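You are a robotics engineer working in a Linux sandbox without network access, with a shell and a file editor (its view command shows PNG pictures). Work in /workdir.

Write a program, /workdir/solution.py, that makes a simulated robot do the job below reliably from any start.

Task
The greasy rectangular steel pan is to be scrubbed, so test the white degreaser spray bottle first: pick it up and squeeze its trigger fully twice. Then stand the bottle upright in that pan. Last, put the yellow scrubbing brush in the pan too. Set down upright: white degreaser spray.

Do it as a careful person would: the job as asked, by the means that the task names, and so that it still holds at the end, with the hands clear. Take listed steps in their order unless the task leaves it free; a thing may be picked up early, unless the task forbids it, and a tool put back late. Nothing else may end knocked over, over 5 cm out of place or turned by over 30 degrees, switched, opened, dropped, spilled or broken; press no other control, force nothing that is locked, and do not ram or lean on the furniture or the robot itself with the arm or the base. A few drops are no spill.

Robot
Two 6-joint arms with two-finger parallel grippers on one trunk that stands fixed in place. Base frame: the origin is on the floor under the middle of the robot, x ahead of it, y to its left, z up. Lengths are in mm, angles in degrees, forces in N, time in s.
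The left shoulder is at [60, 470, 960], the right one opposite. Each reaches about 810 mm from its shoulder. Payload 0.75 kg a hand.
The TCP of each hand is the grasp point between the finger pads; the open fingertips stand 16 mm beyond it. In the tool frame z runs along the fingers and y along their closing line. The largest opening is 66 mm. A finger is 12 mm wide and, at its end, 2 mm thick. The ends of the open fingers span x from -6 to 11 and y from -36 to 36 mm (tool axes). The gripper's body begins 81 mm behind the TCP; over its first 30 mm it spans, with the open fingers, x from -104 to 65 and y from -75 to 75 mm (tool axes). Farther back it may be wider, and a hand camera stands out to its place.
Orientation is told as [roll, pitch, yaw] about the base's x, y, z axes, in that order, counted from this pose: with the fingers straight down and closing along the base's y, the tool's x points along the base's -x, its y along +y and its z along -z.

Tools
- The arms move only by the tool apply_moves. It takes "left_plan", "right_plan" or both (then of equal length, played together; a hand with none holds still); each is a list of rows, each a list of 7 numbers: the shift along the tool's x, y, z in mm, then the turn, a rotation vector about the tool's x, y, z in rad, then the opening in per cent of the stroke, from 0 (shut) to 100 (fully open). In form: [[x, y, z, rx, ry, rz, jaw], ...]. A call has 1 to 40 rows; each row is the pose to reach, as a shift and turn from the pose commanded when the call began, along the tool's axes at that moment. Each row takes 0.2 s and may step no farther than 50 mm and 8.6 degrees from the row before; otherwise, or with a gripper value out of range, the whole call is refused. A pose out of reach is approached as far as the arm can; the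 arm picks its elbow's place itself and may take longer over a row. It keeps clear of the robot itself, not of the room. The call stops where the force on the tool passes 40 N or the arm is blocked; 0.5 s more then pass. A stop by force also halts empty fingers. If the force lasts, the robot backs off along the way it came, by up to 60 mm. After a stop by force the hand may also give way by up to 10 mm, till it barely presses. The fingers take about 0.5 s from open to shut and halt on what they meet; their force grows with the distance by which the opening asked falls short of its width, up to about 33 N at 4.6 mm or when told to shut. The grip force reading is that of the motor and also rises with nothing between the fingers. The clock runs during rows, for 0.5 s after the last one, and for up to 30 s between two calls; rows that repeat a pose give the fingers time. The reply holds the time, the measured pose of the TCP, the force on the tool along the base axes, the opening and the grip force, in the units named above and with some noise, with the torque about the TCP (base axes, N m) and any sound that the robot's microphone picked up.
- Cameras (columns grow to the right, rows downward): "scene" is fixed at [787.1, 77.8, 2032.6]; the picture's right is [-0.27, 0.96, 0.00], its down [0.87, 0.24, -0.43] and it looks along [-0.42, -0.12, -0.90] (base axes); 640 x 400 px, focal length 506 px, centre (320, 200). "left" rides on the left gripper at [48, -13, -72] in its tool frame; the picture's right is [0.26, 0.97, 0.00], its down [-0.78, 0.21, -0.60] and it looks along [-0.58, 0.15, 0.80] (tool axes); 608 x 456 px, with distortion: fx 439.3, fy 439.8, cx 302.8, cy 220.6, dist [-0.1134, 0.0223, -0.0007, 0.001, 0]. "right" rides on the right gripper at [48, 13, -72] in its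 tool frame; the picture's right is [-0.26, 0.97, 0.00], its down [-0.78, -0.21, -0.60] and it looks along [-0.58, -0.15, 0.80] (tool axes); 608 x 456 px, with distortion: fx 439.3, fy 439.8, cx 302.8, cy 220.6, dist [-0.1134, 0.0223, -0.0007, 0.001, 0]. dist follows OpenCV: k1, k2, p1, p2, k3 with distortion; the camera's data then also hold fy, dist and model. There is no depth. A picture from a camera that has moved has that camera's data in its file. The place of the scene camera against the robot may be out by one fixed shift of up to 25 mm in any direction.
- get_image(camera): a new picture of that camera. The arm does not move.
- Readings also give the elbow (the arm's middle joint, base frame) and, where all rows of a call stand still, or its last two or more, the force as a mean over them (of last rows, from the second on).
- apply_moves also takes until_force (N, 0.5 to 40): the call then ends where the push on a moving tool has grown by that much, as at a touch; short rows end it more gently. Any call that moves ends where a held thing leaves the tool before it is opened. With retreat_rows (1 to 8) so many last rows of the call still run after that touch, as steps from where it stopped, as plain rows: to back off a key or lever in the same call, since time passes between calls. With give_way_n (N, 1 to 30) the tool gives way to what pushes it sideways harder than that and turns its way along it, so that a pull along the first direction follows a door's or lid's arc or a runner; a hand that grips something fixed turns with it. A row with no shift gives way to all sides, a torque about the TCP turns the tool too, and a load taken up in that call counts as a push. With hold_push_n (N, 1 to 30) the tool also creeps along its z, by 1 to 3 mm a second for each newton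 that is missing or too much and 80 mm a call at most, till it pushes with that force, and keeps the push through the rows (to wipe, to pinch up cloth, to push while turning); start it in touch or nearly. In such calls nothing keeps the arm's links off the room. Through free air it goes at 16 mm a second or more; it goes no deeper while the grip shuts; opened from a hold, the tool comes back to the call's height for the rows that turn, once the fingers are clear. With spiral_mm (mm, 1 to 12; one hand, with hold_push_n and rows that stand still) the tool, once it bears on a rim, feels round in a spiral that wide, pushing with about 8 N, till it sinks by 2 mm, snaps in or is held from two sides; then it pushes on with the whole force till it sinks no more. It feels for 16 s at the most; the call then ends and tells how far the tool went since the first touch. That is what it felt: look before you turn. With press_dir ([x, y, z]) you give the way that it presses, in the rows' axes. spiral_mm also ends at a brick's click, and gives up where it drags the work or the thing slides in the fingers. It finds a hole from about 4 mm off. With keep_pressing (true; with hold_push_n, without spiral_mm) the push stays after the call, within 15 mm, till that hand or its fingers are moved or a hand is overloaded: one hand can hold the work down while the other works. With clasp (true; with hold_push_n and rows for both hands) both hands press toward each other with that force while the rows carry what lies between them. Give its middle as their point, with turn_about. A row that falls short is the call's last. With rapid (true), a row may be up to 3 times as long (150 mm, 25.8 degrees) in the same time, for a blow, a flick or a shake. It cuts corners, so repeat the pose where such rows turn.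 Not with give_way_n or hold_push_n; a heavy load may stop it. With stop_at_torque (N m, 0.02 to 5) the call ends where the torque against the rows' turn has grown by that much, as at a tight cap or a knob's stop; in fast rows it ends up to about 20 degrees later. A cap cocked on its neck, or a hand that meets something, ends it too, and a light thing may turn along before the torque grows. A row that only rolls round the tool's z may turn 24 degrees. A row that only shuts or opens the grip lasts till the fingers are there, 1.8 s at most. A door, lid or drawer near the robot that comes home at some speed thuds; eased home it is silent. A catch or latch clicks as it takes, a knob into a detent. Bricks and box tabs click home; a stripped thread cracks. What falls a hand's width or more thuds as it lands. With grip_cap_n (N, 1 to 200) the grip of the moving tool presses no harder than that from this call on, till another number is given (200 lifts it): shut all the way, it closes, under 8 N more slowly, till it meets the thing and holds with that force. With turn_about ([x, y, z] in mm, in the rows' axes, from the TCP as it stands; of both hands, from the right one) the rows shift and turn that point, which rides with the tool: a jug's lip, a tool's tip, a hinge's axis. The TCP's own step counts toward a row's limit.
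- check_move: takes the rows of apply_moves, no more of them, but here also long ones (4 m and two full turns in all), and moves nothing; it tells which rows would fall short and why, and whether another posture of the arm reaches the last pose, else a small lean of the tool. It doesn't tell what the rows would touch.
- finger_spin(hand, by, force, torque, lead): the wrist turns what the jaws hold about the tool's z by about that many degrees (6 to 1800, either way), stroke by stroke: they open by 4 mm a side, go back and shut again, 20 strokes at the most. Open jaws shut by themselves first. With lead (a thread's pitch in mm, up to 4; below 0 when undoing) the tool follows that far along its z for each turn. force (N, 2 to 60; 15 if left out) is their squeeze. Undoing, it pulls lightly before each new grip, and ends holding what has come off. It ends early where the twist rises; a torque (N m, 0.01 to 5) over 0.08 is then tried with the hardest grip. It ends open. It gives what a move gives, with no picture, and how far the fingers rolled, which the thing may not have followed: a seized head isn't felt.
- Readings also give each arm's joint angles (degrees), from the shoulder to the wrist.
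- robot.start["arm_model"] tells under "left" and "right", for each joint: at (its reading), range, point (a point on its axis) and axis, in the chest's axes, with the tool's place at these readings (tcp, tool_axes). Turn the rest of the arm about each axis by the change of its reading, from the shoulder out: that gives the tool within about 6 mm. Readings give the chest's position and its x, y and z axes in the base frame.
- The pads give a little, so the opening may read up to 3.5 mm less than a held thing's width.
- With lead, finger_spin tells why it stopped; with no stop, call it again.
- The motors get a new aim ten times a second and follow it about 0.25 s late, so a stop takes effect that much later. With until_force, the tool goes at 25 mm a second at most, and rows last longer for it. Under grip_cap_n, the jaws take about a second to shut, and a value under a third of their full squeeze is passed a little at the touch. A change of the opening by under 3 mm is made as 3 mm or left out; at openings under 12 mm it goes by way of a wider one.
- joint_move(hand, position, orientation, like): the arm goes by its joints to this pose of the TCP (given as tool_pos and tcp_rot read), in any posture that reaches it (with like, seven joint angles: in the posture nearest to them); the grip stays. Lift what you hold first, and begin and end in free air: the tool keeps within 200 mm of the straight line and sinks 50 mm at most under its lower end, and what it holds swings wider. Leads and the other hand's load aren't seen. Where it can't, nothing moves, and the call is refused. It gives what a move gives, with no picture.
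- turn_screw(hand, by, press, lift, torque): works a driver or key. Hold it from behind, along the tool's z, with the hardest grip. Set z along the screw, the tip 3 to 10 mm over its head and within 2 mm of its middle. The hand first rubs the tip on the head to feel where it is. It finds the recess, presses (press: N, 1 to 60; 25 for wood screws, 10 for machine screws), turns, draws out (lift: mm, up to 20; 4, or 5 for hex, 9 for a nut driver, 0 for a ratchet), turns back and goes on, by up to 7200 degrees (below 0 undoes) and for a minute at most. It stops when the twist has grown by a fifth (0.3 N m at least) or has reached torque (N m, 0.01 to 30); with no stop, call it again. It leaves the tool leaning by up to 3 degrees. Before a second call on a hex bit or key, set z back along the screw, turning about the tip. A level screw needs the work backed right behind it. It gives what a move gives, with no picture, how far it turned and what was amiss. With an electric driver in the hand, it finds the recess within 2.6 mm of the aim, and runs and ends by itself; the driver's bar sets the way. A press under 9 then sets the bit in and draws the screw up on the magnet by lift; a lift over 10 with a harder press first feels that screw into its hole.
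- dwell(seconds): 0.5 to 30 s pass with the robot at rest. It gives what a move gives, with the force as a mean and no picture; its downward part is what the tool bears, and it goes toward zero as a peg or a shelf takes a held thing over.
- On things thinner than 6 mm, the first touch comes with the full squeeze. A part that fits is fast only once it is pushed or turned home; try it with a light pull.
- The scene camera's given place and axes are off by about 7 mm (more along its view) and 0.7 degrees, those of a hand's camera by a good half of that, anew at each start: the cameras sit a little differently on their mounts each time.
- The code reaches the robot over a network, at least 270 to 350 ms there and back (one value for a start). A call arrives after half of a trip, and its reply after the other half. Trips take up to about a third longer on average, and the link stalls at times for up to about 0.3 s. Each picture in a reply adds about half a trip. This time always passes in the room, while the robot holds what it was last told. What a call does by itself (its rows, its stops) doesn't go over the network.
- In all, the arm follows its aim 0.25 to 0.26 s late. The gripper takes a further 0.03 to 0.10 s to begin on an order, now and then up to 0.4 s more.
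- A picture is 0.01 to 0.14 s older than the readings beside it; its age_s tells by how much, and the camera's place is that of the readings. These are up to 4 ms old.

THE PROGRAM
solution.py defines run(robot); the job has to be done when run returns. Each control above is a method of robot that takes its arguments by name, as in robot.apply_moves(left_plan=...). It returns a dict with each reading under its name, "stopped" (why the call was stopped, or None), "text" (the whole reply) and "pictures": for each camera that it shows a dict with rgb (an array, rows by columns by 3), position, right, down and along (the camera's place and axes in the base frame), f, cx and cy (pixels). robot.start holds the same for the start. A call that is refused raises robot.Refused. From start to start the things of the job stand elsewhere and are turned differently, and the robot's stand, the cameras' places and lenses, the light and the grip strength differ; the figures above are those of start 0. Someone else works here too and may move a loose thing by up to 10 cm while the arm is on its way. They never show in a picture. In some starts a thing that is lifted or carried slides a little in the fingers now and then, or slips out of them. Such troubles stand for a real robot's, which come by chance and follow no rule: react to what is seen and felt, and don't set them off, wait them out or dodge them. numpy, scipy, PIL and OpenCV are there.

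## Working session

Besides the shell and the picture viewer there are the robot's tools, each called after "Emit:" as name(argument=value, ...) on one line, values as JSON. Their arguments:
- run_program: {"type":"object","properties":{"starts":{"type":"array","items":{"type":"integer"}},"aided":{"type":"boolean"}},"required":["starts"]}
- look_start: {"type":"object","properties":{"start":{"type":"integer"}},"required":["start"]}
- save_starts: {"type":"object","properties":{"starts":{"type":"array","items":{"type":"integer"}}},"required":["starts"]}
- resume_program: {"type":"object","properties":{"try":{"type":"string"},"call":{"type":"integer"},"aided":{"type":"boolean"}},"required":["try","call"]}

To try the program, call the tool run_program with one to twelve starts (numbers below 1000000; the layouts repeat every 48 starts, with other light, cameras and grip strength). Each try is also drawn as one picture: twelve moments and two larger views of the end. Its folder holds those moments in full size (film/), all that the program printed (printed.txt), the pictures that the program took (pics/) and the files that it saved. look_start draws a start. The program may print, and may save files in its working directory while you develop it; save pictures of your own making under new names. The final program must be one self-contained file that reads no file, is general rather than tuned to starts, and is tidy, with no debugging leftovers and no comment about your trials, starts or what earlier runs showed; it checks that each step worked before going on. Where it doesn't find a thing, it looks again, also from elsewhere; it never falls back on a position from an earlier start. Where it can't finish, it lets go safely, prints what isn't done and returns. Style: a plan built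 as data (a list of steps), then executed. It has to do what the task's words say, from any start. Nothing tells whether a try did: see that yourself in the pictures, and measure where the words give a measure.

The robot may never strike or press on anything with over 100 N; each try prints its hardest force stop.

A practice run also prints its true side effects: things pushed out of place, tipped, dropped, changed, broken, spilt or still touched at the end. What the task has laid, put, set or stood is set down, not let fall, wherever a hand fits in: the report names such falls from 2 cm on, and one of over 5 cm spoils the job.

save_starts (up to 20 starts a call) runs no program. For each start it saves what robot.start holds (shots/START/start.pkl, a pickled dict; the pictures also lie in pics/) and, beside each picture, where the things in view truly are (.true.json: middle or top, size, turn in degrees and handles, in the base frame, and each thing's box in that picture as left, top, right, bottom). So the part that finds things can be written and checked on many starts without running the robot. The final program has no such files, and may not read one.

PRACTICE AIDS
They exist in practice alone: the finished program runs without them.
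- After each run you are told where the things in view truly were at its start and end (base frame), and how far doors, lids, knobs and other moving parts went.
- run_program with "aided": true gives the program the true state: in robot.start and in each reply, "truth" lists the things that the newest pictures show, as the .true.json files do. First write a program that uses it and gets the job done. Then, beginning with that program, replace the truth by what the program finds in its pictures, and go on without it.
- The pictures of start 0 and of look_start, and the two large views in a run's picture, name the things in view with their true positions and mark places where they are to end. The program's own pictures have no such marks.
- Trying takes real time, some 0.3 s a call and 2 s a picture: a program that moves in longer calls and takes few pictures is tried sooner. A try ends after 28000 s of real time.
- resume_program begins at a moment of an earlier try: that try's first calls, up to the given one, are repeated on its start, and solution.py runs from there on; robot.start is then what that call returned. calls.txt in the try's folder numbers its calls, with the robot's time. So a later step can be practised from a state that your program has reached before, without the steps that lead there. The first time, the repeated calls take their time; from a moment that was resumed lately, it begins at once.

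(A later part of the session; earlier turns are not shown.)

View /tmp/both.png

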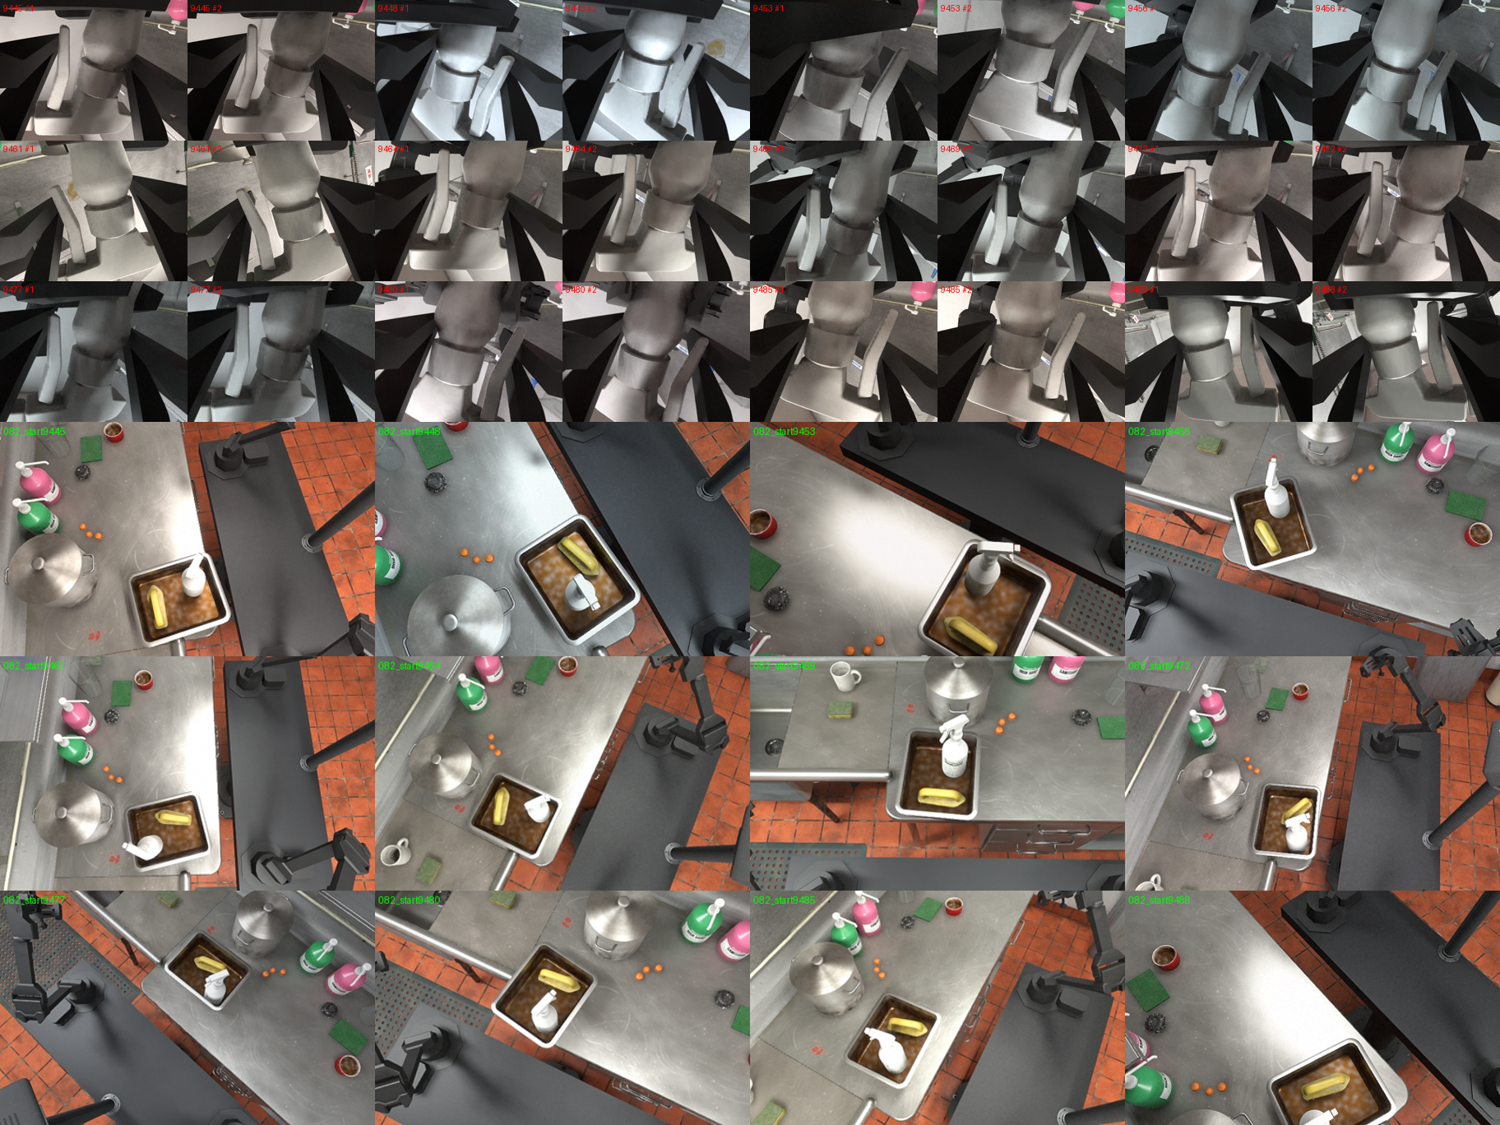

